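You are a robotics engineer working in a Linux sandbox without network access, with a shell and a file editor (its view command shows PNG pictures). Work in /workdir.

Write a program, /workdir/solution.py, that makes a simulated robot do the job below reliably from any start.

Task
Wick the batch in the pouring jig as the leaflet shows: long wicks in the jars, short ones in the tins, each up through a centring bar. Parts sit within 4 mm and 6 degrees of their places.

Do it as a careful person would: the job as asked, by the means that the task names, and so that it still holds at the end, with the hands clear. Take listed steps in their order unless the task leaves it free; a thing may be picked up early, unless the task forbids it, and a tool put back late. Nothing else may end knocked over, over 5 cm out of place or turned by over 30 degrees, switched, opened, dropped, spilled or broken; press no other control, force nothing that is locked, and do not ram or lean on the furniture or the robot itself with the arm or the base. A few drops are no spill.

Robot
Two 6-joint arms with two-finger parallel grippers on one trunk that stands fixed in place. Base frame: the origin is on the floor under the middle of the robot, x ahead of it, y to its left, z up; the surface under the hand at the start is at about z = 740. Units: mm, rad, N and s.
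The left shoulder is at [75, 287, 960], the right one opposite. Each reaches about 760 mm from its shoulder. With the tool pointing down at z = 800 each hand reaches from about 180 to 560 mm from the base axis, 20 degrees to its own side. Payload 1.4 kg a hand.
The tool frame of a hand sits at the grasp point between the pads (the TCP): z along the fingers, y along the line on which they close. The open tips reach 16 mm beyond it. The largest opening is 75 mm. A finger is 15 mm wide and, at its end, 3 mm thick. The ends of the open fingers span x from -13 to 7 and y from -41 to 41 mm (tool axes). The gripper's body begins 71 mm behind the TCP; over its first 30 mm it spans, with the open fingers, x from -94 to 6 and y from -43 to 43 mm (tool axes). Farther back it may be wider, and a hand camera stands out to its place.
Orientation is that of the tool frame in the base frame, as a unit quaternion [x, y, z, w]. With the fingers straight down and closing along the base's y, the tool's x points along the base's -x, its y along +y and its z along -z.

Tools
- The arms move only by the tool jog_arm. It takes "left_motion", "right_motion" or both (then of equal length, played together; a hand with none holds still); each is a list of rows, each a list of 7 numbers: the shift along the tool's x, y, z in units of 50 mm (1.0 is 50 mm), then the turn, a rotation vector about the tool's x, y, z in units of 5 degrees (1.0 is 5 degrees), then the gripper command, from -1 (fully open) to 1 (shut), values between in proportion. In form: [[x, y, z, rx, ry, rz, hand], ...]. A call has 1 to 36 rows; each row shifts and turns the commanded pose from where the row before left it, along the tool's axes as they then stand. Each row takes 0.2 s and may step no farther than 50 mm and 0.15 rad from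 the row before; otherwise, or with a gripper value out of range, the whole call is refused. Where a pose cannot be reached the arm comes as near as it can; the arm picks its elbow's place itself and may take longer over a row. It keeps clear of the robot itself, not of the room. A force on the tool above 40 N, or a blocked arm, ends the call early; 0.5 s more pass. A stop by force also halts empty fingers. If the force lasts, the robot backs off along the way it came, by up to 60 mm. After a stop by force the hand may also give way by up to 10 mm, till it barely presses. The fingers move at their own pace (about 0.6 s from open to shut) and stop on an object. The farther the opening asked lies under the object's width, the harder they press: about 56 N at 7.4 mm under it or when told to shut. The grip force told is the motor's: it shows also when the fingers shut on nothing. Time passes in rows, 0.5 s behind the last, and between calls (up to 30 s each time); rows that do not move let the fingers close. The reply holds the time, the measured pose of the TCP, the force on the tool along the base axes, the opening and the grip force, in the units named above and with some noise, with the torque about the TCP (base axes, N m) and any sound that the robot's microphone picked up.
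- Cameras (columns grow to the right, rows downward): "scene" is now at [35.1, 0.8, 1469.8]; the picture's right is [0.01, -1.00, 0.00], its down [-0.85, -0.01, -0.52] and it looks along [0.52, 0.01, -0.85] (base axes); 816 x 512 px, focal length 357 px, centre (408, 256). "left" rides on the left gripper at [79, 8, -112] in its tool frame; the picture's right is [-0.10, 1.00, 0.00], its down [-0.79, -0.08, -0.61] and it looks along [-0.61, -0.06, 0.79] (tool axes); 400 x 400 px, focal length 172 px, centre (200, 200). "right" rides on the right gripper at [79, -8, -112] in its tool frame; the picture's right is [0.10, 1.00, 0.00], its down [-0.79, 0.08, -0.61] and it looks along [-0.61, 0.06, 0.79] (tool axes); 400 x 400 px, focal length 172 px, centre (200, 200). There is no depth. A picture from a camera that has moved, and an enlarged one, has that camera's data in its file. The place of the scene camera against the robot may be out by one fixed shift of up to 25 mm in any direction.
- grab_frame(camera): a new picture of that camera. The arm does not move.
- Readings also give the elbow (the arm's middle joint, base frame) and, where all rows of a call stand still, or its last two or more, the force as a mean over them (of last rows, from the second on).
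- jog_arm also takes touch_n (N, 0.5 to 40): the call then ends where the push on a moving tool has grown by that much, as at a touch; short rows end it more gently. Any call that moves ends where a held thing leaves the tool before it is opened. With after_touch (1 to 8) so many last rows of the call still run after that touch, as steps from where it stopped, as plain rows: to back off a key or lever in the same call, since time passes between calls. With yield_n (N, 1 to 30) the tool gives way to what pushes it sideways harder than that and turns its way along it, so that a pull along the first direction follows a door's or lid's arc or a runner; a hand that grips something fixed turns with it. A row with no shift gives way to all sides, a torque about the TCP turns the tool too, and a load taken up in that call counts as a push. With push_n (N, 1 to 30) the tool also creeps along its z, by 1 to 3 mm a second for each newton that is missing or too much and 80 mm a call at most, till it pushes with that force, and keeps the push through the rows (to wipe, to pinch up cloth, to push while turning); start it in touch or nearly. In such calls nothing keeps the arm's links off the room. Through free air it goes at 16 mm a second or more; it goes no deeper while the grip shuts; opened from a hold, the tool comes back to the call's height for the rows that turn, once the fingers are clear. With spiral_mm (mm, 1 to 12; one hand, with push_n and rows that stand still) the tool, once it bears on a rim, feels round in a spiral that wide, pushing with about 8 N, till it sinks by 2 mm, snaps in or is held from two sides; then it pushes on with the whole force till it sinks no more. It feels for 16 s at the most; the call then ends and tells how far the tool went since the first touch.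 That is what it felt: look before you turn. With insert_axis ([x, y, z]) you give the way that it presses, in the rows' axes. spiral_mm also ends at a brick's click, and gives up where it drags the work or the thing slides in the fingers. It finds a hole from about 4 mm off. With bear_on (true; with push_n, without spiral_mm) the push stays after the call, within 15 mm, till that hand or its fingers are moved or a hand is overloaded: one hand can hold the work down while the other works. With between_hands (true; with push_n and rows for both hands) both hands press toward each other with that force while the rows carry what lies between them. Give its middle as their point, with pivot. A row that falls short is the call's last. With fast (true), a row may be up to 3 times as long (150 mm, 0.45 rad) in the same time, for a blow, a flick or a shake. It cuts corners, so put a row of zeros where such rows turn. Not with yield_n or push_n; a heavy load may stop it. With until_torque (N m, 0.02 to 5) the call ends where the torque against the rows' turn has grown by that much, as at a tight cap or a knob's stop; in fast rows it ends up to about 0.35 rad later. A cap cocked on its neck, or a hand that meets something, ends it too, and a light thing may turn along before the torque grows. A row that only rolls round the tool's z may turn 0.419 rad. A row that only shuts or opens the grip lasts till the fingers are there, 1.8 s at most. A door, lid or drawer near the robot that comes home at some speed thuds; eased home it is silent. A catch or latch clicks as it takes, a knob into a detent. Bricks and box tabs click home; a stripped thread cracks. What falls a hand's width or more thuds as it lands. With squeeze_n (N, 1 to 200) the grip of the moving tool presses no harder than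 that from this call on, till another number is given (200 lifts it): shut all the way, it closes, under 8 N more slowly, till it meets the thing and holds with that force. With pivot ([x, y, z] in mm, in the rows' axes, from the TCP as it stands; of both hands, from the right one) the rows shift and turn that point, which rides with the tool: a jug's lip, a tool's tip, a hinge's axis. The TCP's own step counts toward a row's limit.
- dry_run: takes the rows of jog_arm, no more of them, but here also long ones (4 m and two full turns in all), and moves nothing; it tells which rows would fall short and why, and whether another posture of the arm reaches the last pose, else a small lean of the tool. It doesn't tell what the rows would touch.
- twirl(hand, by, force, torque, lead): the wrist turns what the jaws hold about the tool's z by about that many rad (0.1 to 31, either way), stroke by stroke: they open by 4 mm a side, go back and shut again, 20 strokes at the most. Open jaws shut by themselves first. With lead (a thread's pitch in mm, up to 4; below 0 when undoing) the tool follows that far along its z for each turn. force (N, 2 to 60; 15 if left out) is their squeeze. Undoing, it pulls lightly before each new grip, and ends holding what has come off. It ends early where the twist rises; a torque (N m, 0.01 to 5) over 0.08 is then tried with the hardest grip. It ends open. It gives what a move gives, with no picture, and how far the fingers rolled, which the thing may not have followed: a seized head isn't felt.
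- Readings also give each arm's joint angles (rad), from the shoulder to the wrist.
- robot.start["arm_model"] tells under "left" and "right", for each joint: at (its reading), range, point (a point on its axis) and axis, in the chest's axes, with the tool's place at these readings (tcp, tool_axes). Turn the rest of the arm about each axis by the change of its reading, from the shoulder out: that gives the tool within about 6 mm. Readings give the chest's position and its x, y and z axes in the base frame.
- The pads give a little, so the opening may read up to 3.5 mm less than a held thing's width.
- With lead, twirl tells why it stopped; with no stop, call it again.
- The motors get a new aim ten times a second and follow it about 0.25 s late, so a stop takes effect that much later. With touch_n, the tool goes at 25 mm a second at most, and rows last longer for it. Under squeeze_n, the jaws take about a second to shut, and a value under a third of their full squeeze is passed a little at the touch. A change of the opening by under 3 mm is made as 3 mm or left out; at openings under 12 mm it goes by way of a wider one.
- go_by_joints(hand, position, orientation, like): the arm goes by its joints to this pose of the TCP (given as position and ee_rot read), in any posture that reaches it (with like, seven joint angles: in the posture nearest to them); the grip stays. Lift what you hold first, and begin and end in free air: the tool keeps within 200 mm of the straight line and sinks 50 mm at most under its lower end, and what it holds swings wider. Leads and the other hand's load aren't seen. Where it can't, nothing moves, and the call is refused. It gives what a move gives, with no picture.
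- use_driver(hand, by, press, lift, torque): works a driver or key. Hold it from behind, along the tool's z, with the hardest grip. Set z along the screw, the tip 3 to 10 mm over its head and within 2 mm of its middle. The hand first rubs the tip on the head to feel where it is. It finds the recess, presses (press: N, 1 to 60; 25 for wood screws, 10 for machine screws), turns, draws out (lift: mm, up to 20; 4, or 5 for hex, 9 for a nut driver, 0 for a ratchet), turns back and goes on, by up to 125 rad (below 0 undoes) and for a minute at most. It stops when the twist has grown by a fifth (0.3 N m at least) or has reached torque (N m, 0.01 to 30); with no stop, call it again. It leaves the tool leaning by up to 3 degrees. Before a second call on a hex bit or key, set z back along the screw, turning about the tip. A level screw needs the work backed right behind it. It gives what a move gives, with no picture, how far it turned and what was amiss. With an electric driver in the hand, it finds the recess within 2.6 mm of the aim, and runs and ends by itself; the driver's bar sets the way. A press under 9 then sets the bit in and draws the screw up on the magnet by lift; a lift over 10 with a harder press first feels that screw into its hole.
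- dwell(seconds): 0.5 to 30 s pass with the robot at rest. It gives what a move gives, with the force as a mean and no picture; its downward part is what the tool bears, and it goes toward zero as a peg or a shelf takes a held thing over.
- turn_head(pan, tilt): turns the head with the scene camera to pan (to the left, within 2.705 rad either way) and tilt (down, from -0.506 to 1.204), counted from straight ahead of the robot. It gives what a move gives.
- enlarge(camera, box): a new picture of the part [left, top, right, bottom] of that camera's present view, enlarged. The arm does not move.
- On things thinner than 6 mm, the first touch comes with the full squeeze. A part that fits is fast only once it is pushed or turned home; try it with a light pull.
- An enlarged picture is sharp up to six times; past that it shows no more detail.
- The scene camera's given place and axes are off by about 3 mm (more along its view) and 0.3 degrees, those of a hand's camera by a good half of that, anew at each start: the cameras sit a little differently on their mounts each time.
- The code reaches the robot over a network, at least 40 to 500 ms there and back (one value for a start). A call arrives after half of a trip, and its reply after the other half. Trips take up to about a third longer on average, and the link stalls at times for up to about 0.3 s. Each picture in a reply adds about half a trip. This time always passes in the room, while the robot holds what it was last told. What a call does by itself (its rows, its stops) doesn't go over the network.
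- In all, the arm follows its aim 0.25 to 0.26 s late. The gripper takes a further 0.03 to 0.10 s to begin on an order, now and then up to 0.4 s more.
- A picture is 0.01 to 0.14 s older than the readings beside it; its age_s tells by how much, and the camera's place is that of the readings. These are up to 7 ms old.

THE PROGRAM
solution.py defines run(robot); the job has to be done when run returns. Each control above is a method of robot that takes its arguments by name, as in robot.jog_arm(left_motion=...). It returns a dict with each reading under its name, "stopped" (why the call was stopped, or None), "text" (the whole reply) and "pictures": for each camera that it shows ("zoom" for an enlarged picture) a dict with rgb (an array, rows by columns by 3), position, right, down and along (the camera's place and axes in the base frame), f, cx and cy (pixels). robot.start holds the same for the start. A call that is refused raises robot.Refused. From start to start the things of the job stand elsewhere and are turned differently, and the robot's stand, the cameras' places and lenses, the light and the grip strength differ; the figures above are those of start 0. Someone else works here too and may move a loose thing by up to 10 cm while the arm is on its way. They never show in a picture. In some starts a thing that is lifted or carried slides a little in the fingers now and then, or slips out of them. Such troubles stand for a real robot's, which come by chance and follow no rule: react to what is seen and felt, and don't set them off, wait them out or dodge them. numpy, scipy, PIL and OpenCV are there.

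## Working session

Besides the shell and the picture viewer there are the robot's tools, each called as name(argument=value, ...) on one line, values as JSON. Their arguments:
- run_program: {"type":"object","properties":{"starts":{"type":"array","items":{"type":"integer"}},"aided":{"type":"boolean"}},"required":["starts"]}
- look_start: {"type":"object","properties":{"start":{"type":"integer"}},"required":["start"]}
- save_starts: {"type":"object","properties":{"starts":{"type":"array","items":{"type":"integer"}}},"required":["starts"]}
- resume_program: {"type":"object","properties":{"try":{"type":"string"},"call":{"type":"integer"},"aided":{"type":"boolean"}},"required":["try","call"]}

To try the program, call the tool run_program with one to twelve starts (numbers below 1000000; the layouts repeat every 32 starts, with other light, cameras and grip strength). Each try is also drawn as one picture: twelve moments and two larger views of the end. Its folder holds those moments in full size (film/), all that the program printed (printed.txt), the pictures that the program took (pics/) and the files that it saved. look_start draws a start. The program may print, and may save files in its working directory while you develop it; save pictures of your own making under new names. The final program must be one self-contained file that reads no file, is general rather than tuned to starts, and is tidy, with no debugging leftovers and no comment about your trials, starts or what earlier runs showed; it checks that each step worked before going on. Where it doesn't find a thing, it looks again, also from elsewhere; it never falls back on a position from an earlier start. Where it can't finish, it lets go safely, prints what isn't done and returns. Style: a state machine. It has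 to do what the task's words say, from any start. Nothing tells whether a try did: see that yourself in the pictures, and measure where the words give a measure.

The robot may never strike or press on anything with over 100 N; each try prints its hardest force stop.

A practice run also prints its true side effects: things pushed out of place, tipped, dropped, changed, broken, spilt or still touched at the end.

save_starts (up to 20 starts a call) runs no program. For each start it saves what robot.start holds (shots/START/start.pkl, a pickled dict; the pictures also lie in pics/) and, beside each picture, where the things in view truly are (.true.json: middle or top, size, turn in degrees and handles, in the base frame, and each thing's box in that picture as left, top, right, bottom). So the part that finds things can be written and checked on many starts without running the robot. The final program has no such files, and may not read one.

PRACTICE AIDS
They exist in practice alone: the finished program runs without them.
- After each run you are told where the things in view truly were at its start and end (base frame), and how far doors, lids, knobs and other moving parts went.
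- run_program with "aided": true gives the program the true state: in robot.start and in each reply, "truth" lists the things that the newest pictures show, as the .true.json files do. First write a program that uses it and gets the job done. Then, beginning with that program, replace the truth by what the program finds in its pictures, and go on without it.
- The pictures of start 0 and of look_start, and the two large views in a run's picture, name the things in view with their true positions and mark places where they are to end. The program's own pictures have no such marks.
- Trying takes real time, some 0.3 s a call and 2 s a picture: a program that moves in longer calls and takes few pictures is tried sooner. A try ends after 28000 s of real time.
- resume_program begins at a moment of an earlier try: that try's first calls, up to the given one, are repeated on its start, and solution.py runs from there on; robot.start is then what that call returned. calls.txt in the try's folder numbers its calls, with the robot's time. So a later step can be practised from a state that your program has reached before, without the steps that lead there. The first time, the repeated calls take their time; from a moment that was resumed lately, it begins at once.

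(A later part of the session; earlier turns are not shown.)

```bash
cd /workdir && cat src/40_arm.py src/50_plan.py
```

```text
# --------------------------------------------------------------------------------------
# The arms
# --------------------------------------------------------------------------------------

STRAIGHT_ELBOW = np.arctan2(60, 245)
JOINT_LOW = np.array([-2.583, -1.536, STRAIGHT_ELBOW + 0.12, -1.536, 0.035, -2.059])
JOINT_HIGH = np.array([3.019, 2.059, 3.054, 1.536, 3.107, 2.059])
PARKED = np.array([-1.1, 0.0, 1.6, 1.4, np.pi / 2, 0.0])
DOWN = np.diag([-1.0, 1.0, -1.0])
WIDEST = 75.0
FRICTION_LAG = np.array([[-3, -13, -15, -10, -6, -7], [7, 13, 8, 10, 7, 9]]) / 1000


def tool_pose(side, joints):
    """Where the joint readings put the tool; side is 1 for the left arm and -1 for the right."""
    axes = turn('z', -side * joints[0])
    point = np.array([60, 300 * side, 960]) + 20 * axes[:, 0]
    for angle, link in ((joints[1], (0, 0, 264)), (joints[2] - np.pi / 2, (245, 0, 60)),
                        (joints[3] - np.pi / 2, (0, 0, -74))):
        axes = axes @ turn('y', angle)
        point = point + axes @ link
    axes = axes @ turn('x', side * (joints[4] - np.pi / 2)) @ turn('z', side * joints[5])
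    return frame(point + axes @ (-44, 0, -166.3), axes @ DOWN)


def tool_joints(side, pose):
    """The joint readings for a tool pose; None where it is out of reach."""
    wrist = carry(pose, (-44, 0, -166.3)) - (60, 300 * side, 960)
    bearing = np.arctan2(wrist[1], wrist[0])
    axes = turn('z', -bearing) @ pose[:3, :3] @ DOWN
    pitch, cant = np.arctan2(axes[0, 2], axes[2, 2]), -np.arcsin(np.clip(axes[1, 2], -1, 1))
    roll = heading(turn('x', -cant) @ turn('y', -pitch) @ axes)
    out, rise = np.hypot(*wrist[:2]) - 20 + 74 * np.sin(pitch), wrist[2] + 74 * np.cos(pitch)
    upper, fore = 264, np.hypot(245, 60)
    cosine = (out ** 2 + rise ** 2 - upper ** 2 - fore ** 2) / (2 * upper * fore)
    if abs(cosine) > 1:
        return None
    bend = np.arccos(cosine)
    shoulder = np.arctan2(out, rise) - np.arctan2(fore * np.sin(bend), upper + fore * np.cos(bend))
    elbow = bend + STRAIGHT_ELBOW
    return np.array([-side * bearing, shoulder, elbow, pitch + np.pi - shoulder - elbow,
                     np.pi / 2 + side * cant, side * roll])


def leeway(joints):
    """How far the posture is from a joint's stop or a stretched elbow."""
    if joints is None:
        return -1.0
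    spare_reach = 516 * (1 - np.cos((joints[2] - STRAIGHT_ELBOW) / 2))
    return min((joints - JOINT_LOW).min(), (JOINT_HIGH - joints).min(), (spare_reach - 5) / 130)


def hand_axes(azimuth, tilt):
    """Fingers that close level and lean from straight down toward the azimuth."""
    return turn('z', azimuth) @ turn('y', -tilt) @ DOWN


@functools.lru_cache(None)
def gripper_corners(opening):
    """Convex pieces of the gripper in the tool frame: two tips, two fingers, body, wrist, beam, camera."""
    def slab(z, back, thickness, side):
        return grid([back, 7.5], side * (opening / 2 + np.array([0, thickness])), [z])

    sections = ((16, -5, 3), (-15, -31, 7), (-72, -94, 28))
    pieces = [np.vstack([slab(*sections[k], side), slab(*sections[k + 1], side)]) for k in (0, 1) for side in (-1, 1)]
    wide = max(50, opening / 2 + 30)
    camera = grid([-15, 15], [-24, 24], [-28, 1]) @ turn('y', np.radians(-37.7)).T + (79, 0, -113)
    beam = np.vstack([grid([-14], [-8, 8], [-133, -117]), grid([87], [-16, 16], [-130, -114])])
    return pieces + [grid([-96, 10], [-wide, wide], [-105, -71]), grid([-92, 0], [-45, 45], [-220, -105]), beam, camera]


@functools.lru_cache(None)
def gripper_faces(opening):
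    return [faces(corners) for corners in gripper_corners(opening)]


class Arm:
    """One arm, with what its camera has shown of how far it is from its readings."""

    # Errors: six of the joints, a step of the tool, a shift of the base, and a passing rest.
    ERROR_SIZES = np.r_[np.radians([1.8] * 6), 2, 2, 2, np.radians([2] * 3), 15, 15, 4,
                        1.3, 1.3, 1.3, np.radians([0.45] * 3)]

    def __init__(self, robot, name):
        self.robot, self.name, self.side = robot, name, 1 if name == 'left' else -1
        self.errors, self.doubt = np.zeros(21), np.diag(self.ERROR_SIZES ** 2)
        self.lag, self.grip = FRICTION_LAG.copy(), -1.0
        self.read(robot.start)
        self.aim, self.adrift, self.looked_from = None, False, self.joints
        self.given_mount = inverse(tool_pose(self.side, self.joints)) @ View([robot.start['pictures'][name]]).pose
        self.mount, self.view = self.given_mount, None

    def read(self, reply):
        coarse = np.delete(reply[self.name + '_joint angles'], 2)
        fine = tool_joints(self.side, frame(reply[self.name + '_position'], tool_pose(self.side, coarse)[:3, :3]))
        self.joints = coarse if fine is None else fine
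        self.opening = reply[self.name + '_opening']

    def pose_at(self, joints, errors=None):
        errors = self.errors if errors is None else errors
        pose = tool_pose(self.side, joints + errors[:6]) @ nudge(frame(), errors[6:12])
        return nudge(shifted(pose, errors[12:15]), errors[15:])

    def joints_for(self, pose):
        pose = shifted(nudge(pose, -self.errors[15:]), -self.errors[12:15])
        joints = tool_joints(self.side, pose @ inverse(nudge(frame(), self.errors[6:12])))
        return None if joints is None else joints - self.errors[:6]

    def leeway(self, pose):
        return leeway(self.joints_for(pose))

    @property
    def pose(self):
        return self.pose_at(self.joints)

    @property
    def parked(self):
        return np.abs(self.joints - PARKED).max() < 0.1

    def within_reach(self, pose):
        """The pose, drawn toward the shoulder as far as the arm needs."""
        inward = unit((np.array([60, 300 * self.side, 0]) - pose[:3, 3]) * [1, 1, 0])
        for distance in (*range(10), *range(10, 200, 4)):
            joints = self.joints_for(shifted(pose, distance * inward))
            if joints is not None and joints[2] > STRAIGHT_ELBOW + 0.2:
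                return shifted(pose, distance * inward)
        return pose

    # Moving

    def go_by_joints(self, joints):
        pose = tool_pose(self.side, joints)
        self.read(self.robot.go_by_joints(hand=self.name, position=pose[:3, 3].tolist(),
                                          orientation=Rotation.from_matrix(pose[:3, :3]).as_quat().tolist()))
        self.aim, self.adrift = joints.copy(), False

    def jog(self, aims, **options):
        """Lead the joints' aim through these postures. False if the robot stopped on the way."""
        aims = np.clip(aims, JOINT_LOW + 0.002, JOINT_HIGH - 0.002)
        rows, last = [], tool_pose(self.side, self.joints if self.aim is None else self.aim)
        for aim in aims:
            goal = tool_pose(self.side, aim)
            step = step_between(last, goal)
            count = int(max(np.linalg.norm(step[:3]) / 48, np.linalg.norm(step[3:]) / 0.145)) + 1
            for _ in range(count):
                local = step.reshape(2, 3) @ last[:3, :3] / count
                rows.append([*(local[0] / 50).tolist(), *(local[1] / np.radians(5)).tolist(), self.grip])
                last = nudge(last, step / count)
        for first in range(0, len(rows), 36):
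            reply = self.robot.jog_arm(**{self.name + '_motion': rows[first:first + 36]}, **options)
            self.read(reply)
            if reply['stopped']:
                self.aim, self.adrift = self.joints.copy(), True
                return False
        self.aim = aims[-1]
        self.adrift |= np.abs(self.aim - self.joints).max() > 0.06
        return True

    def follow(self, poses, learn=True):
        """Pass through these poses, leading each joint by what its friction holds it back."""
        aim, anchor, aims = self.aim, self.joints, []
        way, run = np.zeros(6, int), np.zeros(6)
        for pose in poses:
            joints = self.joints_for(self.within_reach(pose))
            if joints is None:
                return False
            moving, rising = np.abs(joints - anchor) > 0.002, (joints > anchor).astype(int)
            run = np.where(moving, np.abs(joints - anchor) + run * (rising == way), run)
            way, anchor = np.where(moving, rising, way), np.where(moving, joints, anchor)
            aim = np.where(run > 0, joints + self.lag[way, range(6)], aim)
            aims.append(aim)
        if not self.jog(aims + [aim]):
            return False
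        if learn:
            surprise = np.clip(self.aim - self.joints - self.lag[way, range(6)], -0.008, 0.008)
            self.lag[way, range(6)] += 0.25 * surprise * (run > 0.02)
        return True

    def glide(self, goal, pace=12.0, learn=True):
        """Go straight to the goal, easing in, at about so many mm a row."""
        start = self.pose
        step = step_between(start, goal)
        count = int(1.5 * max(np.linalg.norm(step[:3]), 250 * np.linalg.norm(step[3:])) / pace) + 2
        return self.follow([nudge(start, share * step) for share in eased(count)], learn)

    def miss(self, goal, point):
        return carry(goal, point) - carry(self.pose, point)

    def settle(self, goal, point, across, along=1.5):
        """Bring a point of the tool to where the goal has it, by feedback on the readings.

        False if it stays clearly farther off than was asked.
        """
        reachable = self.within_reach(goal)
        for attempt in range(8):
            if attempt % 4 == 0 and np.linalg.norm(step_between(self.pose, goal)[3:]) > np.radians(1.2):
                self.glide(goal)
            here, miss = carry(self.pose, point), self.miss(reachable, point)
            if np.hypot(*miss[:2]) < across and abs(miss[2]) < along:
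                break
            slopes = [carry(self.pose_at(self.joints + 1e-4 * axis), point) - here for axis in np.eye(6)[:3]]
            need = np.r_[np.linalg.solve(np.transpose(slopes) / 1e-4, miss), 0, 0, 0]
            need /= max(np.abs(need).max() / 0.05, 1)
            sign = np.where(need > 0, 1, -1)
            wound = np.maximum(sign * (self.aim - self.joints), sign * self.lag[(sign + 1) // 2, range(6)] - 0.002)
            aim = np.where(np.abs(need) > 0.0008, self.joints + need + sign * wound, self.aim)
            if not self.jog([(self.aim + aim) / 2, aim, aim]):
                return False
        miss = self.miss(goal, point)
        return np.hypot(*miss[:2]) < across + 2 and abs(miss[2]) < along + 3

    def route(self, goal, height, pace):
        """Poses no lower than this height, from over the hand to over the goal."""
        tops = [raised(pose, height) for pose in (self.pose, goal)]
        start, end = (self.joints_for(self.within_reach(pose)) for pose in tops)
        if start is None or end is None:
            return []
        shares = np.linspace(0, 1, int(np.abs((end - start) * [560, 400, 400, 250, 250, 200]).max() / pace) + 2)
        poses = [self.pose_at(start + share * (end - start)) for share in shares]
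        heights = tops[0][2, 3] + shares * (tops[1][2, 3] - tops[0][2, 3])
        return [shifted(pose, (z - pose[2, 3]) * UP) for pose, z in zip(poses, heights)]

    def travel(self, goal, height, pace):
        """Go up to this height and across, to stop over the goal."""
        if self.adrift and self.glide(raised(self.pose, height), pace, learn=False):
            self.go_by_joints(self.joints)
        start, level = self.pose, self.route(goal, height, pace)
        rise = max(height - start[2, 3], 0)
        climb = [shifted(start, share * rise * UP) for share in eased(int(1.5 * rise / pace) + 1)]
        return bool(level) and self.follow(climb + level)

    def set_opening(self, opening):
        """Give the opening for the moves to come."""
        self.grip = float(np.clip(1 - 2 * opening / WIDEST, -1, 1))

    def work_fingers(self, opening, squeeze=25.0):
        self.set_opening(opening)
        return self.jog([self.aim] * 2, squeeze_n=squeeze)

    # Looking

    def look(self, points):
        """A view from the hand, enlarged round these points."""
        picture = self.robot.grab_frame(camera=self.name)['pictures'][self.name]
        view = View([picture])
        joints = tool_joints(self.side, view.pose @ inverse(self.given_mount))
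        self.joints = self.joints if joints is None else joints
        kept = np.exp(-np.linalg.norm(self.joints - self.looked_from) / 0.7)
        fade = np.r_[np.ones(15), np.full(6, kept)]
        self.errors, self.looked_from = fade * self.errors, self.joints
        self.doubt = np.outer(fade, fade) * self.doubt + np.diag((1 - fade ** 2) * self.ERROR_SIZES ** 2)
        view.pose = self.pose @ self.mount
        pixels, size = view.project(np.asarray(points)), picture['rgb'].shape[0]
        half = np.clip(np.ptp(pixels, axis=0).max() / 2 + 14, size / 7, size / 3)
        middle = np.clip((pixels.min(0) + pixels.max(0)) / 2, half, size - half)
        zoom = self.robot.enlarge(camera=self.name, box=np.r_[middle - half, middle + half].tolist())
        view = View([picture, zoom['pictures']['zoom']])
        view.pose = self.pose @ self.mount
        view.screens = [(inverse(self.mount), planes - [0, 0, 0, 1.2])
                        for planes in gripper_faces(round(self.opening))[:5]]
        self.view = view
        return view

    def centre_camera(self, view):
        """Find from the open fingers how the camera really sits on the gripper."""
        screens, view.screens = view.screens, []
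        fingers, shifts = Thing(FINGERS, self.pose), np.arange(-5, 5.1, 1)
        catch(view, fingers, [], grid(shifts, shifts, shifts, [0], [0], [0]), blur=1.0)
        fit(view, {fingers: spread(5, 5, 5, 0, 0, 0)}, reaches=(2, 1.5, 1.2))
        found = match(view, fingers)[0] > 0.7
        if found:
            self.mount = inverse(fingers.pose) @ view.pose
        view.pose = self.pose @ self.mount
        view.screens = [(inverse(self.mount), planes) for _, planes in screens]
        return found

    def locate(self, view, landmarks, unsure=None, screens=()):
        """Learn from a view of the landmarks where the hand is; unsure things move to fit it."""
        start, unsure = self.pose, unsure or {}
        slopes = np.transpose([step_between(start, self.pose_at(self.joints, self.errors + 1e-3 * change))
                               for change in np.diag(self.ERROR_SIZES)]) / (1e-3 * self.ERROR_SIZES)
        doubt = slopes @ self.doubt @ slopes.T + spread(0.2, 0.2, 0.2, 0.08, 0.08, 0.08)
        fixed = {Thing(thing.kind, thing.pose): on_table(thing.kind, 0 if thing.kind == JIG else 0.8)
                 for thing in landmarks if thing not in unsure and np.linalg.norm(thing.position - view.eye) < 520}
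        everything = [*fixed, *unsure, *screens]
        marks = np.vstack([edges(view, thing, everything) for thing in fixed] + [np.zeros((0, 10))])
        if len(marks) > 60:
            count = 2500 if np.trace(doubt[:3, :3]) > 100 else 400
            step = hunt(view, marks[::len(marks) // 300 + 1], start[:3, 3], 2 * doubt, count)
            view.pose = start @ inverse(nudge(start, step)) @ view.pose
        for thing in unsure:
            catch(view, thing, everything, level_steps(thing.kind, 9))
        first = step_between(start, view.pose @ inverse(self.mount))
        step, left = fit(view, {**fixed, **unsure}, everything, doubt, start[:3, 3], first)
        shares = np.array([match(view, thing, everything) for thing in [*fixed, *unsure]] + [(0, 1)])
        if np.average(shares[:, 0], weights=shares[:, 1]) < 0.55:
            view.pose = start @ self.mount
            return False
        gain = self.doubt @ slopes.T @ np.linalg.inv(doubt)
        self.errors = self.errors + gain @ step
        self.doubt = self.doubt - gain @ (doubt - left) @ gain.T
        self.errors[15:] += step_between(self.pose, view.pose @ inverse(self.mount))
        return True


def eased(count):
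    """Shares of a way, from after its start to its end, slow at both."""
    return (1 - np.cos(np.pi * np.arange(1, count + 1) / count)) / 2


# --------------------------------------------------------------------------------------
# Choosing grasps
# --------------------------------------------------------------------------------------

TILTS = np.radians([0, 8, 16, 24, 32, 38, 44, 50, 56])
PLATE = np.vstack([grid([163], np.arange(-436, 437, 8), [790, 810, 830, 850]),
                   grid(np.arange(0, 160, 8), [-436, 436], [810, 850]),
                   grid(np.arange(0, 160, 16), np.arange(-432, 433, 16), [850])])
LEAST_GAP = 1.5


@functools.lru_cache(None)
def skin(kind):
    """Points on the thing's surface."""
    top = HEIGHT[kind]
    if kind in VESSELS:
        return np.vstack([compass(36) * VESSEL_RADIUS + z * UP for z in np.linspace(0, top, int(top / 9))])
    if kind in WICKS:
        stem = [compass(3) * 3 + z * UP for z in np.linspace(0, top + 2, int(top / 6))]
        return np.vstack([compass(12) * DISC_RADIUS, *stem])
    (x, y), spacing = HALF[kind], 3.5
    points = grid(*(np.linspace(-half, half, int(2 * half / spacing)) for half in (x, y)), [top, top / 2, 0])
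    rim = (np.abs(points[:, 0]) == x) | (np.abs(points[:, 1]) == y)
    points = points[rim | (points[:, 2] == top) & (np.arange(len(points)) % 7 == 0)]
    tabs = grid(np.arange(-12, 13, 4), np.r_[-225:-205:4, 209:226:4], [8])
    return np.vstack([points, tabs]) if kind == JIG else points


@functools.lru_cache(None)
def gripper_table(opening):
    """The gripper's planes, evenly many to a piece, with more room asked for away from the tips."""
    pieces = [planes - [0, 0, 0, extra] for planes, extra in zip(gripper_faces(opening), (0, 0, 1, 1, 4, 4, 4, 4))]
    most = max(map(len, pieces))
    return np.float32([np.resize(planes, (most, 4)) for planes in pieces])


class Obstacles:
    """Points that the gripper and its load must keep off."""

    def __init__(self, things, others):
        self.points = np.vstack([others, *(carry(thing.pose, skin(thing.kind)) for thing in things)])

    def near(self, point, distance=215):
        return Obstacles([], self.points[np.hypot(*(self.points - point)[:, :2].T) < distance])

    def gap(self, pose, opening, load=None):
        """About how near the gripper at this pose, with a load's planes, comes to anything."""
        corners = carry(pose, np.vstack(gripper_corners(opening)))
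        over_table = corners[32:, 2].min() - TABLE - 5
        low = corners[:, 2].min() - (25 if load is None else 125)
        local = np.float32(carry(inverse(pose), self.points[self.points[:, 2] > low]))
        if not len(local):
            return over_table
        table = gripper_table(opening)
        apart = (table[..., :3] @ local.T + table[..., 3:]).max(1).min()
        if load is not None:
            apart = min(apart, (load[:, :3] @ local.T + load[:, 3:]).max(0).min())
        return min(apart, over_table)


def grasp_pose(thing, azimuth, tilt, by_ends):
    """The tool's pose for taking a thing: a bar low by its sides, the others near the top."""
    axes = hand_axes(azimuth, tilt)
    if thing.kind == BAR:
        rise = 2.5 + 8 * np.cos(tilt) + 7.5 * np.sin(tilt)
        point = rise * UP - 8 * axes[:, 2] - 3.0 * by_ends * turn('z', azimuth)[:, 0]
    else:
        point = (HEIGHT[thing.kind] - (13 if thing.kind == JAR else 10)) * UP
    return frame(thing.position, swing(UP, thing.pose[:3, 2])) @ frame(point, axes)


def hover_pose(thing, pose):
    """The pose straight above a grasp at which the fingertips are well over the thing."""
    tips = carry(pose, grid([-5, 7.5], [0], [16]))[:, 2].min()
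    return shifted(pose, (thing.top[2] + 20 - tips) * UP)


def openings(kind, by_ends):
    """The openings with which the fingers can pass the thing, the preferred one first."""
    return (75,) if by_ends else (74, 65) if kind in VESSELS else (40, 29) if kind == BAR else (30, 18)


Grasp = collections.namedtuple('Grasp', 'cost arm azimuth tilt by_ends opening gap')


def grasps(thing, arms, obstacles, seated=False):
    """The best grasp of the thing for each arm, tilt and way of holding it."""
    obstacles, best = obstacles.near(thing.position), {}
    if thing.kind == BAR:
        ways = [(heading(thing.pose) + k * np.pi / 2, k % 2 == 1) for k in range(4)]
    else:
        ways = [(azimuth, False) for azimuth in np.radians(np.arange(-180, 180, 15))]
    for arm, tilt in itertools.product(arms, TILTS):
        free = []
        for azimuth, by_ends in ways:
            pose = grasp_pose(thing, azimuth, tilt, by_ends)
            room = arm.leeway(pose)
            room = room if room < 0.05 else min(room, arm.leeway(hover_pose(thing, pose)) + 0.015)
            if room >= 0.05:
                cost = (tilt / 0.45) ** 2 + (max(0.25 - room, 0) / 0.1) ** 2 - 0.1 * room + 6 * by_ends
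                free.append((cost, azimuth, by_ends, pose))
        for cost, azimuth, by_ends, pose in sorted(free, key=lambda entry: entry[0]):
            key = (arm.name, tilt, by_ends)
            choices = openings(thing.kind, by_ends)
            for rank, opening in enumerate(choices[-1:] if seated and thing.kind == BAR else choices):
                if key in best and best[key].cost <= cost + 1.5 * rank:
                    break
                gap = obstacles.gap(pose, opening)
                total = cost + 1.5 * rank + (max(13 - gap, 0) / 3.5) ** 2
                if gap >= LEAST_GAP and (key not in best or total < best[key].cost):
                    best[key] = Grasp(total, arm, azimuth, tilt, by_ends, opening, gap)
    return best


def pair_up(takes, puts):
    """The cheapest way to take and put with one hold, as (cost, take, put)."""
    pairs = [(takes[key].cost + puts[key].cost, takes[key], puts[key]) for key in takes if key in puts]
    return min(pairs, key=lambda pair: pair[0], default=(np.inf, None, None))


def free_spots(cloth, obstacles, count):
    """Places on the table with room all round, near the middle of both arms' reach."""
    cloth = cloth[(cloth[:, 0] > 240) & (cloth[:, 0] < 600) & (np.abs(cloth[:, 1]) < 450)]
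    room = cKDTree(obstacles.points[:, :2]).query(cloth[:, :2])[0]
    merit = np.minimum(room, 70) - 0.12 * np.hypot(cloth[:, 0] - 330, cloth[:, 1])
    spots = []
    for k in np.argsort(-merit):
        if room[k] > 28 and len(spots) < count and all(np.linalg.norm(cloth[k] - spot) > 35 for spot in spots):
            spots.append(cloth[k])
    return spots


def stopovers(kind, cloth, arms, obstacles):
    """Free places for a part to be set down on its way, each with its grasps."""
    found = []
    for spot in free_spots(cloth, obstacles, 14):
        for yaw in np.radians(np.arange(-90, 90, 30)) if kind == BAR else [0.0]:
            place = standing(kind, spot, yaw)
            room = cKDTree(obstacles.near(spot).points[:, :2]).query(carry(place.pose, skin(kind))[:, :2])[0].min()
            if room > 12:
                found.append((place, grasps(place, arms, obstacles)))
    return found
```

```bash
cd /workdir && cat src/60_job.py
```

```text
# --------------------------------------------------------------------------------------
# The job
# --------------------------------------------------------------------------------------

STEPS = ((TIN, (1, 3)), (JAR, (0, 2, 4)), (SHORT_WICK, (1, 3)), (LONG_WICK, (0, 2, 4)),
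         (BAR, (1, 3)), (BAR, (0, 2, 4)))
HIGH = TABLE + 155
DETOUR = 25.0
THREAD_AIMS = (-0.5, -3.0, 2.2, -0.5, -5.0)
MOST_PICKS, MOST_SETBACKS = 40, 12


def layer(kind):
    """Where in a pocket's stack a part of this kind comes."""
    return 0 if kind in VESSELS else 1 if kind in WICKS else 2


def width(kind, by_ends):
    return 2 * (VESSEL_RADIUS if kind in VESSELS else STEM_RADIUS if kind in WICKS else HALF[BAR][not by_ends])


def in_fingers(kind, tool, pose):
    """Covariances of a step of a held part: as it was gripped, and after sliding in the fingers."""
    lever = np.cross(np.eye(3), pose[:3, 3] - tool[:3, 3]).T
    to_step = np.block([[np.eye(3), lever], [np.zeros((3, 3)), np.eye(3)]]) @ np.kron(np.eye(2), tool[:3, :3])
    firm = spread(0.3, 0.4, 0.1, 0.7, 1.0, 0) if kind in WICKS else spread(0.6, 0.6, 0.4, 0.7, 1.0, 1.0)
    return (to_step @ firm @ to_step.T,
            to_step @ spread(2, 0.8, 2, 2, 7, 2) @ to_step.T + spread(0, 0, 5, 0, 0, 0))


def sits_well(part, seat):
    """Whether the part is in its seat, with something to spare. A wick is centred later by its bar."""
    off = np.linalg.norm(part.position + part.top - seat.position - seat.top) / 2
    askew = abs(wrap(heading(part.pose) - heading(seat.pose), np.pi)) * (part.kind == BAR)
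    if part.kind in WICKS:
        return lean(part.pose) < np.radians(9)
    return off < 3.5 and max(lean(part.pose), askew) < np.radians(4.5)


class State(enum.Enum):
    SURVEY, CALIBRATE, CHOOSE, APPROACH, GRASP, CARRY, THREAD, SET_DOWN, CHECK, FINISH, DONE = range(11)


class Job:
    """The state machine. Each state does its part, checks it and names the next state."""

    def __init__(self, robot):
        self.robot = robot
        self.arms = [Arm(robot, 'left'), Arm(robot, 'right')]
        self.jig, self.loose, self.stacks, self.astray = None, [], [[] for _ in range(5)], {}
        self.head_fix, self.head_view = frame(), None
        self.around, self.cloth = np.zeros((0, 3)), np.zeros((0, 3))
        self.calibrated, self.picks, self.setbacks, self.tries = False, 0, 0, 0
        self.part = self.take = self.put = self.target = self.pocket = self.hold = self.firm_hold = None

    def run(self):
        state = State.SURVEY
        while state is not State.DONE:
            try:
                state = getattr(self, state.name.lower())()
            except self.robot.Refused as refusal:
                state = State.DONE if state is State.FINISH else self.setback(f'a call was refused: {refusal}')
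        for kind, pockets in STEPS:
            for pocket in self.lacking(kind, pockets):
                print(f'Not done: pocket {pocket + 1} has no {kind} in place')

    # What is known of the table

    @property
    def things(self):
        return [self.jig, *self.loose, *itertools.chain(*self.stacks)]

    @property
    def arm(self):
        return self.take.arm

    @property
    def stack(self):
        return [] if self.pocket is None else self.stacks[self.pocket]

    @property
    def wick(self):
        """The wick that the part in hand is to be threaded on."""
        return self.stack[1] if self.part.kind == BAR and self.stack else None

    def obstacles(self, *apart_from):
        shift = np.mean([arm.errors[12:15] for arm in self.arms], 0)
        return Obstacles([thing for thing in self.things if thing not in apart_from],
                         np.vstack([self.around, PLATE + shift]))

    def seat(self, kind, pocket):
        """The part as it should end in this pocket."""
        vessel = TIN if pocket % 2 else JAR
        height = SEAT + (0, FLOOR, HEIGHT[vessel] - LUG)[layer(kind)]
        return Thing(kind, self.jig.pose @ frame([0, PITCH * (2 - pocket), height]))

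    def lacking(self, kind, pockets):
        return [pocket for pocket in pockets if len(self.stacks[pocket]) <= layer(kind)]

    def next_step(self):
        """The kind of part that the leaflet asks for next, and the pockets that still lack it."""
        for kind, pockets in STEPS:
            if self.lacking(kind, pockets):
                return kind, self.lacking(kind, pockets)
        return None, []

    # Looking

    def look_from_head(self, columns, rows):
        """A view of the table from the head, pasted from so many enlarged tiles."""
        if self.head_view is None:
            self.robot.turn_head(pan=0.0, tilt=1.0)
            self.head_view = View([self.robot.grab_frame(camera='scene')['pictures']['scene']])
        pixels = self.head_view.project(grid([175, 730], [-570, 530], [TABLE, TABLE + 100]))
        low, high = np.maximum(pixels.min(0), 0), np.minimum(pixels.max(0), self.head_view.grain.shape[::-1])
        size = (high - low - 6) / (columns, rows)
        tiles = [self.robot.enlarge(camera='scene', box=np.r_[corner, corner + size + 6].tolist())['pictures']['zoom']
                 for corner in low + size * grid(range(columns), range(rows))]
        view = View(tiles)
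        view.pose = self.head_fix @ view.pose
        return view

    def watch_part(self, close=True):
        """Look at the part from the hand. False if it or one of its neighbours has been moved."""
        part, before = self.part, self.part.position
        view = self.arm.look(carry(part.pose, skin(part.kind)))
        belief = spread(2, 2, 2, 3, 3, 3 * (part.kind == BAR)) if part in self.astray else on_table(part.kind, 3)
        return (self.arm.locate(view, self.things, {part: belief}) and np.linalg.norm(part.position - before) < 9
                and (sighting(view, part, self.things) or 0.0) > (0.55 if close else 0.4)
                and not any(gone(view, thing, self.things) for thing in self.loose))

    def watch_load(self, *also):
        """Look from the hand: where it is, and how the part sits in it. False if the part is lost."""
        arm, part = self.arm, self.part
        part.pose = arm.pose @ self.hold
        view = arm.look(np.vstack([carry(thing.pose, skin(thing.kind)) for thing in (part, *also)]))
        arm.locate(view, self.things, screens=[part])
        part.pose = arm.pose @ self.firm_hold
        if refit(view, part, self.things, *in_fingers(part.kind, arm.pose, part.pose)):
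            self.firm_hold = inverse(arm.pose) @ part.pose
        self.hold = inverse(arm.pose) @ part.pose
        return self.gripping()

    def watch_placed(self):
        """Look from the hand at the part that it has set down. False if the part doesn't show there."""
        arm, part = self.arm, self.part
        part.pose = self.target.pose
        view = arm.look(carry(part.pose, skin(part.kind)))
        arm.locate(view, self.things, screens=[part])
        if self.pocket is None:
            refit(view, part, self.things, on_table(part.kind, 2), on_table(part.kind, 8))
        elif part.kind in WICKS:
            return find_tip(view, part, self.things)
        else:
            yaw = 3 * (part.kind == BAR)
            refit(view, part, self.things, spread(1, 1, 1, 1, 1, yaw), spread(4, 4, 4, 6, 6, 2 * yaw))
        if self.wick:
            self.wick.pose = frame(self.wick.position, swing(UP, unit(part.top - self.wick.position)))
            top = HEIGHT[self.wick.kind]
            self.tip_note = stem_share(view, self.wick, [*self.things, part], top - 22, top - 4, 2.5)
            if (self.tip_note or 0.0) < 0.5:
                return False
        return sighted(view, part, self.things)

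    def vantages(self, arm, point):
        """Poses of the hand over this point, with its camera at different sides."""
        now = heading(arm.pose @ frame(rotation=DOWN))
        for side in np.radians([70, -70, 140, -140, 30, -30]):
            poses = (frame(np.r_[point[:2], HIGH], hand_axes(now + side, tilt)) for tilt in TILTS[:5])
            yield from itertools.islice((pose for pose in poses if arm.leeway(pose) > 0.05), 1)

    # Moving

    def park(self, arm):
        if arm.aim is not None and not arm.parked:
            arm.travel(arm.pose_at(PARKED), HIGH, 45)
        if arm.aim is None or not arm.parked:
            arm.go_by_joints(PARKED)

    def grasp_now(self):
        """The chosen grasp, on the part as it is now believed to stand."""
        azimuth = self.take.azimuth
        if self.part.kind == BAR:
            azimuth += wrap(heading(self.part.pose) - azimuth, np.pi / 2)
        return grasp_pose(self.part, azimuth, self.take.tilt, self.take.by_ends)

    def gripping(self):
        wanted = width(self.part.kind, self.take.by_ends)
        return max(wanted - 4, 0.7) < self.arm.opening < wanted + 2.5

    def entry(self):
        """How high over its place the part is when it is about to enter it."""
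        if self.pocket is None:
            return 0.0
        below = self.stack[-1] if self.stack else self.jig
        return below.top[2] - self.target.position[2] - LUG * (self.part.kind == BAR)

    def put_now(self, rise=0.0, at=None):
        """The tool's pose that has the part, as it sits in the hand, upright over its place."""
        axes = hand_axes(self.put.azimuth, self.put.tilt)
        axes = swing(axes @ self.hold[:3, 2], UP) @ axes
        if self.part.kind == BAR:
            axes = turn('z', wrap(heading(self.target.pose) - heading(axes @ self.hold[:3, :3]), np.pi)) @ axes
        place = self.target.position if at is None else np.r_[at[:2], self.target.position[2]]
        return frame(place + rise * UP - axes @ self.hold[:3, 3], axes)

    def lower(self, rise, slack, pace, at=None):
        """Let the part down to this height over its place. False if it stays higher than the slack allows."""
        goal = self.put_now(rise, at)
        return self.arm.glide(goal, pace, learn=False) and self.arm.miss(goal, self.hold[:3, 3])[2] > -slack

    # When a step fails

    def setback(self, reason):
        """Start again from a look at the whole table; a part in hand is dealt with first."""
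        if self.hold is not None:
            if self.gripping() and self.tries < len(THREAD_AIMS) + 3:
                return self.try_again(reason)
            reason = reason if self.gripping() else f'the {self.part.kind} has left the fingers'
            self.let_go(self.take.opening)
        print('Setback:', reason)
        self.setbacks += 1
        return State.SURVEY if self.setbacks < MOST_SETBACKS else State.FINISH

    def try_again(self, reason):
        """Bring the part in hand to its place anew, and after some tries to a free place instead."""
        print('Trying again:', reason)
        self.tries += 1
        if self.tries == len(THREAD_AIMS):
            self.put_aside()
        return State.CARRY

    def put_aside(self):
        key = (self.arm.name, self.take.tilt, self.take.by_ends)
        places = stopovers(self.part.kind, self.cloth, [self.arm], self.obstacles())
        places = [(place, there[key]) for place, there in places if key in there]
        if places:
            self.target, self.put = min(places, key=lambda entry: entry[1].cost)
            self.pocket = None

    def let_go(self, opening):
        self.hold, self.part.pinched = None, False
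        self.arm.work_fingers(opening)

    # States

    def survey(self):
        for arm in self.arms:
            self.park(arm)
        view = self.look_from_head(3, 2)
        if self.jig is None:
            given = view.pose
            self.jig = find_jig(view)
            if self.jig is None:
                return self.setback('the jig is not in view')
            self.head_fix = view.pose @ inverse(given)
        self.loose = list(self.astray)
        self.loose += find_parts(view, self.things)
        if not self.calibrated:
            self.around, self.cloth = surroundings(view, self.things)
        return State.CHOOSE if self.calibrated else State.CALIBRATE

    def calibrate(self):
        """Let each hand see the jig from a few sides, to learn where it really is."""
        for arm in self.arms:
            located = 0
            for back, aside, azimuth, tilt in ((50, 70, -20, 0), (70, 20, -50, 28), (30, 120, 15, 22), (60, 60, -75, 5)):
                x, y = self.jig.position[:2] + (-back, arm.side * aside)
                axes = hand_axes(np.radians(arm.side * azimuth), np.radians(tilt))
                pose = arm.within_reach(frame([x, y, HIGH + 25], axes))
                if arm.leeway(pose) > 0.05 and arm.travel(pose, HIGH + 25, 45):
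                    view = arm.look(carry(arm.pose, grid([0], [-50, 50], [-20, 20])))
                    if arm.mount is arm.given_mount:
                        arm.centre_camera(view)
                    located += arm.locate(view, self.things)
            self.park(arm)
            if not located:
                return self.setback(f'the {arm.name} hand does not see the jig')
        self.calibrated = True
        return State.CHOOSE

    def choose(self):
        """Pick the next part, its pocket and the grasp; by way of a free place if need be."""
        kind, pockets = self.next_step()
        if kind is None or self.picks == MOST_PICKS:
            return State.FINISH
        parts = [part for part in self.loose if part.kind == kind]
        for part, pocket in self.astray.items():
            kind, parts, pockets = part.kind, [part], [pocket]
        if not parts:
            return self.setback(f'no {kind} is in view')
        takes = {part: grasps(part, self.arms, self.obstacles(part)) for part in parts}
        puts = {pocket: grasps(self.seat(kind, pocket), self.arms,
                               self.obstacles(*self.astray, *self.stacks[pocket] * (kind == BAR)), True)
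                for pocket in pockets}
        ways = [[pair_up(takes[part], puts[pocket]) for pocket in pockets] for part in parts]
        costs = np.array([[way[0] for way in row] for row in ways])
        row, column = min(zip(*linear_sum_assignment(np.minimum(costs, DETOUR))), key=lambda cell: costs[cell])
        self.part, self.pocket = parts[row], pockets[column]
        best, self.take, self.put = ways[row][column]
        self.target = self.seat(kind, self.pocket)
        if best > DETOUR:
            pocket = self.pocket
            for place, there in stopovers(kind, self.cloth, self.arms, self.obstacles(self.part)):
                cost, take, put = pair_up(takes[self.part], there)
                cost += 8 + pair_up(there, puts[pocket])[0]
                if cost < best:
                    best, self.take, self.put, self.target, self.pocket = cost, take, put, place, None
        self.picks += 1
        return State.APPROACH if np.isfinite(best) else self.setback(f'no hand can take the {kind}')

    def approach(self):
        arm = self.arm
        for other in self.arms:
            if other is not arm:
                self.park(other)
        arm.set_opening(self.take.opening)
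        if not arm.travel(self.grasp_now(), HIGH, 45):
            return self.setback('the arm was stopped on its way')
        if not (self.watch_part(close=False) and arm.glide(hover_pose(self.part, self.grasp_now()), 25)
                and self.watch_part()):
            return self.setback(f'the {self.part.kind} or a thing near it is not where it was')
        return State.GRASP

    def grasp(self):
        arm, part, take = self.arm, self.part, self.take
        room = min(take.gap, (take.opening - width(part.kind, take.by_ends)) / 2)
        across, pinch = np.clip(room / 4, 0.6, 1.5), 8 * UP
        over = shifted(hover_pose(part, self.grasp_now()), -12 * UP)
        if not (arm.glide(over, 10) and arm.settle(over, pinch, across, 3)
                and arm.glide(self.grasp_now(), 10, learn=False) and self.watch_part()
                and arm.settle(self.grasp_now(), pinch, 1.5)):
            return self.setback(f'the {part.kind} is not between the fingers')
        hold = inverse(arm.pose) @ part.pose
        hold[1, 3] -= carry(hold, (inverse(part.pose) @ arm.pose)[2, 3] * UP)[1]
        arm.work_fingers(0, 10.0 if part.kind in WICKS else 25.0)
        if not self.gripping():
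            self.let_go(take.opening)
            return self.setback(f'the fingers missed the {part.kind}')
        self.loose.remove(part)
        self.astray.pop(part, None)
        self.hold, self.firm_hold, self.tries, part.pinched = hold, hold, 0, True
        return State.CARRY

    def carry(self):
        """Lift the part and bring it over its place; a bar stops aside, to leave the wick in view."""
        arm, part = self.arm, self.part
        if not (arm.glide(shifted(arm.pose, 25 * UP), 10) and self.watch_load()):
            return self.setback(f'the {part.kind} did not come up')
        obstacles, load = self.obstacles(), faces(carry(self.hold, skin(part.kind)))
        opening, goal = round(arm.opening), self.put_now(self.entry() + 15)
        if self.wick:
            along = self.jig.pose[:3, 1]
            goal = shifted(goal, 28 * along * (-1 if along @ (goal @ arm.mount - goal)[:3, 3] > 0 else 1))
        height = HIGH + HEIGHT[part.kind]
        while height > max(arm.pose[2, 3], goal[2, 3], TABLE) and all(
                obstacles.near(pose[:3, 3]).gap(pose, opening, load) > 15 for pose in arm.route(goal, height - 8, 12)):
            height -= 8
        if not (arm.travel(goal, height, 25) and self.watch_load(self.target)):
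            return self.setback('the arm was stopped on its way')
        if self.wick:
            return State.THREAD
        entry = self.entry()
        if not (arm.glide(self.put_now(entry + 7), 15) and self.watch_load(self.target)
                and arm.settle(self.put_now(entry + 4), self.hold[:3, 3], 2.0 if part.kind in WICKS else 0.7)):
            return self.setback(f'the {part.kind} is not over its place')
        return State.SET_DOWN

    def thread(self):
        """Bring the bar's hole down over the wick's tip. Each new try aims a little nearer or farther."""
        arm, wick = self.arm, self.wick
        seen = Thing(wick.kind, wick.pose)
        found = find_tip(arm.view, seen, [thing for thing in self.things if thing is not wick] + [self.part])
        self.tip_note = found, seen.top - wick.top
        if found:
            wick.pose = seen.pose
        sight = unit((wick.top - (self.put_now() @ arm.mount)[:3, 3]) * [1, 1, 0])
        aim, entry = wick.top + THREAD_AIMS[self.tries % len(THREAD_AIMS)] * sight, self.entry()
        if not (arm.glide(self.put_now(entry + 7, aim), 15) and self.watch_load(self.target)
                and arm.settle(self.put_now(entry + 4, aim), self.hold[:3, 3], 0.7)):
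            return self.setback('the bar is not over the wick')
        if not (self.lower(entry - 5, 3.5, 3, aim) and self.lower(entry - 12, 6, 4, aim)):
            return self.setback('the bar did not go over the wick')
        return State.SET_DOWN

    def set_down(self):
        arm, part = self.arm, self.part
        if self.stack and not (self.lower(10, 8, 8) and self.watch_load(self.target)
                               and arm.settle(self.put_now(7 if self.wick else 5), self.hold[:3, 3], 0.7, 2.0)):
            return self.setback(f'the {part.kind} was caught on its way down')
        if not self.lower(-2.0, 6, 3):
            return self.setback(f'the {part.kind} did not come down into its place')
        self.let_go(self.put.opening)
        return State.CHECK

    def check(self):
        """Draw the hand back and see that the part is where it should be, from other sides if need be."""
        arm, part = self.arm, self.part
        arm.glide(hover_pose(max([self.target, *self.stack], key=lambda thing: thing.top[2]), arm.pose), 10)
        vantages = itertools.islice(self.vantages(arm, self.target.position), 3)
        seen = self.watch_placed()
        while not (seen and sits_well(part, self.target) or self.pocket is None and seen):
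            pose = next(vantages, None)
            if pose is None:
                break
            seen = arm.travel(pose, HIGH, 45) and self.watch_placed()
        if not seen:
            return self.setback(f'the {part.kind} does not show at its place')
        if self.pocket is not None and sits_well(part, self.target):
            self.stack.append(part)
            return State.CHOOSE
        self.loose.append(part)
        if self.pocket is not None:
            print(f'Trying again: the {part.kind} sits badly')
            self.astray[part] = self.pocket
        return State.CHOOSE

    def finish(self):
        for arm in self.arms:
            self.park(arm)
        self.look_from_head(3, 2)
        return State.DONE


def run(robot):
    Job(robot).run()
```

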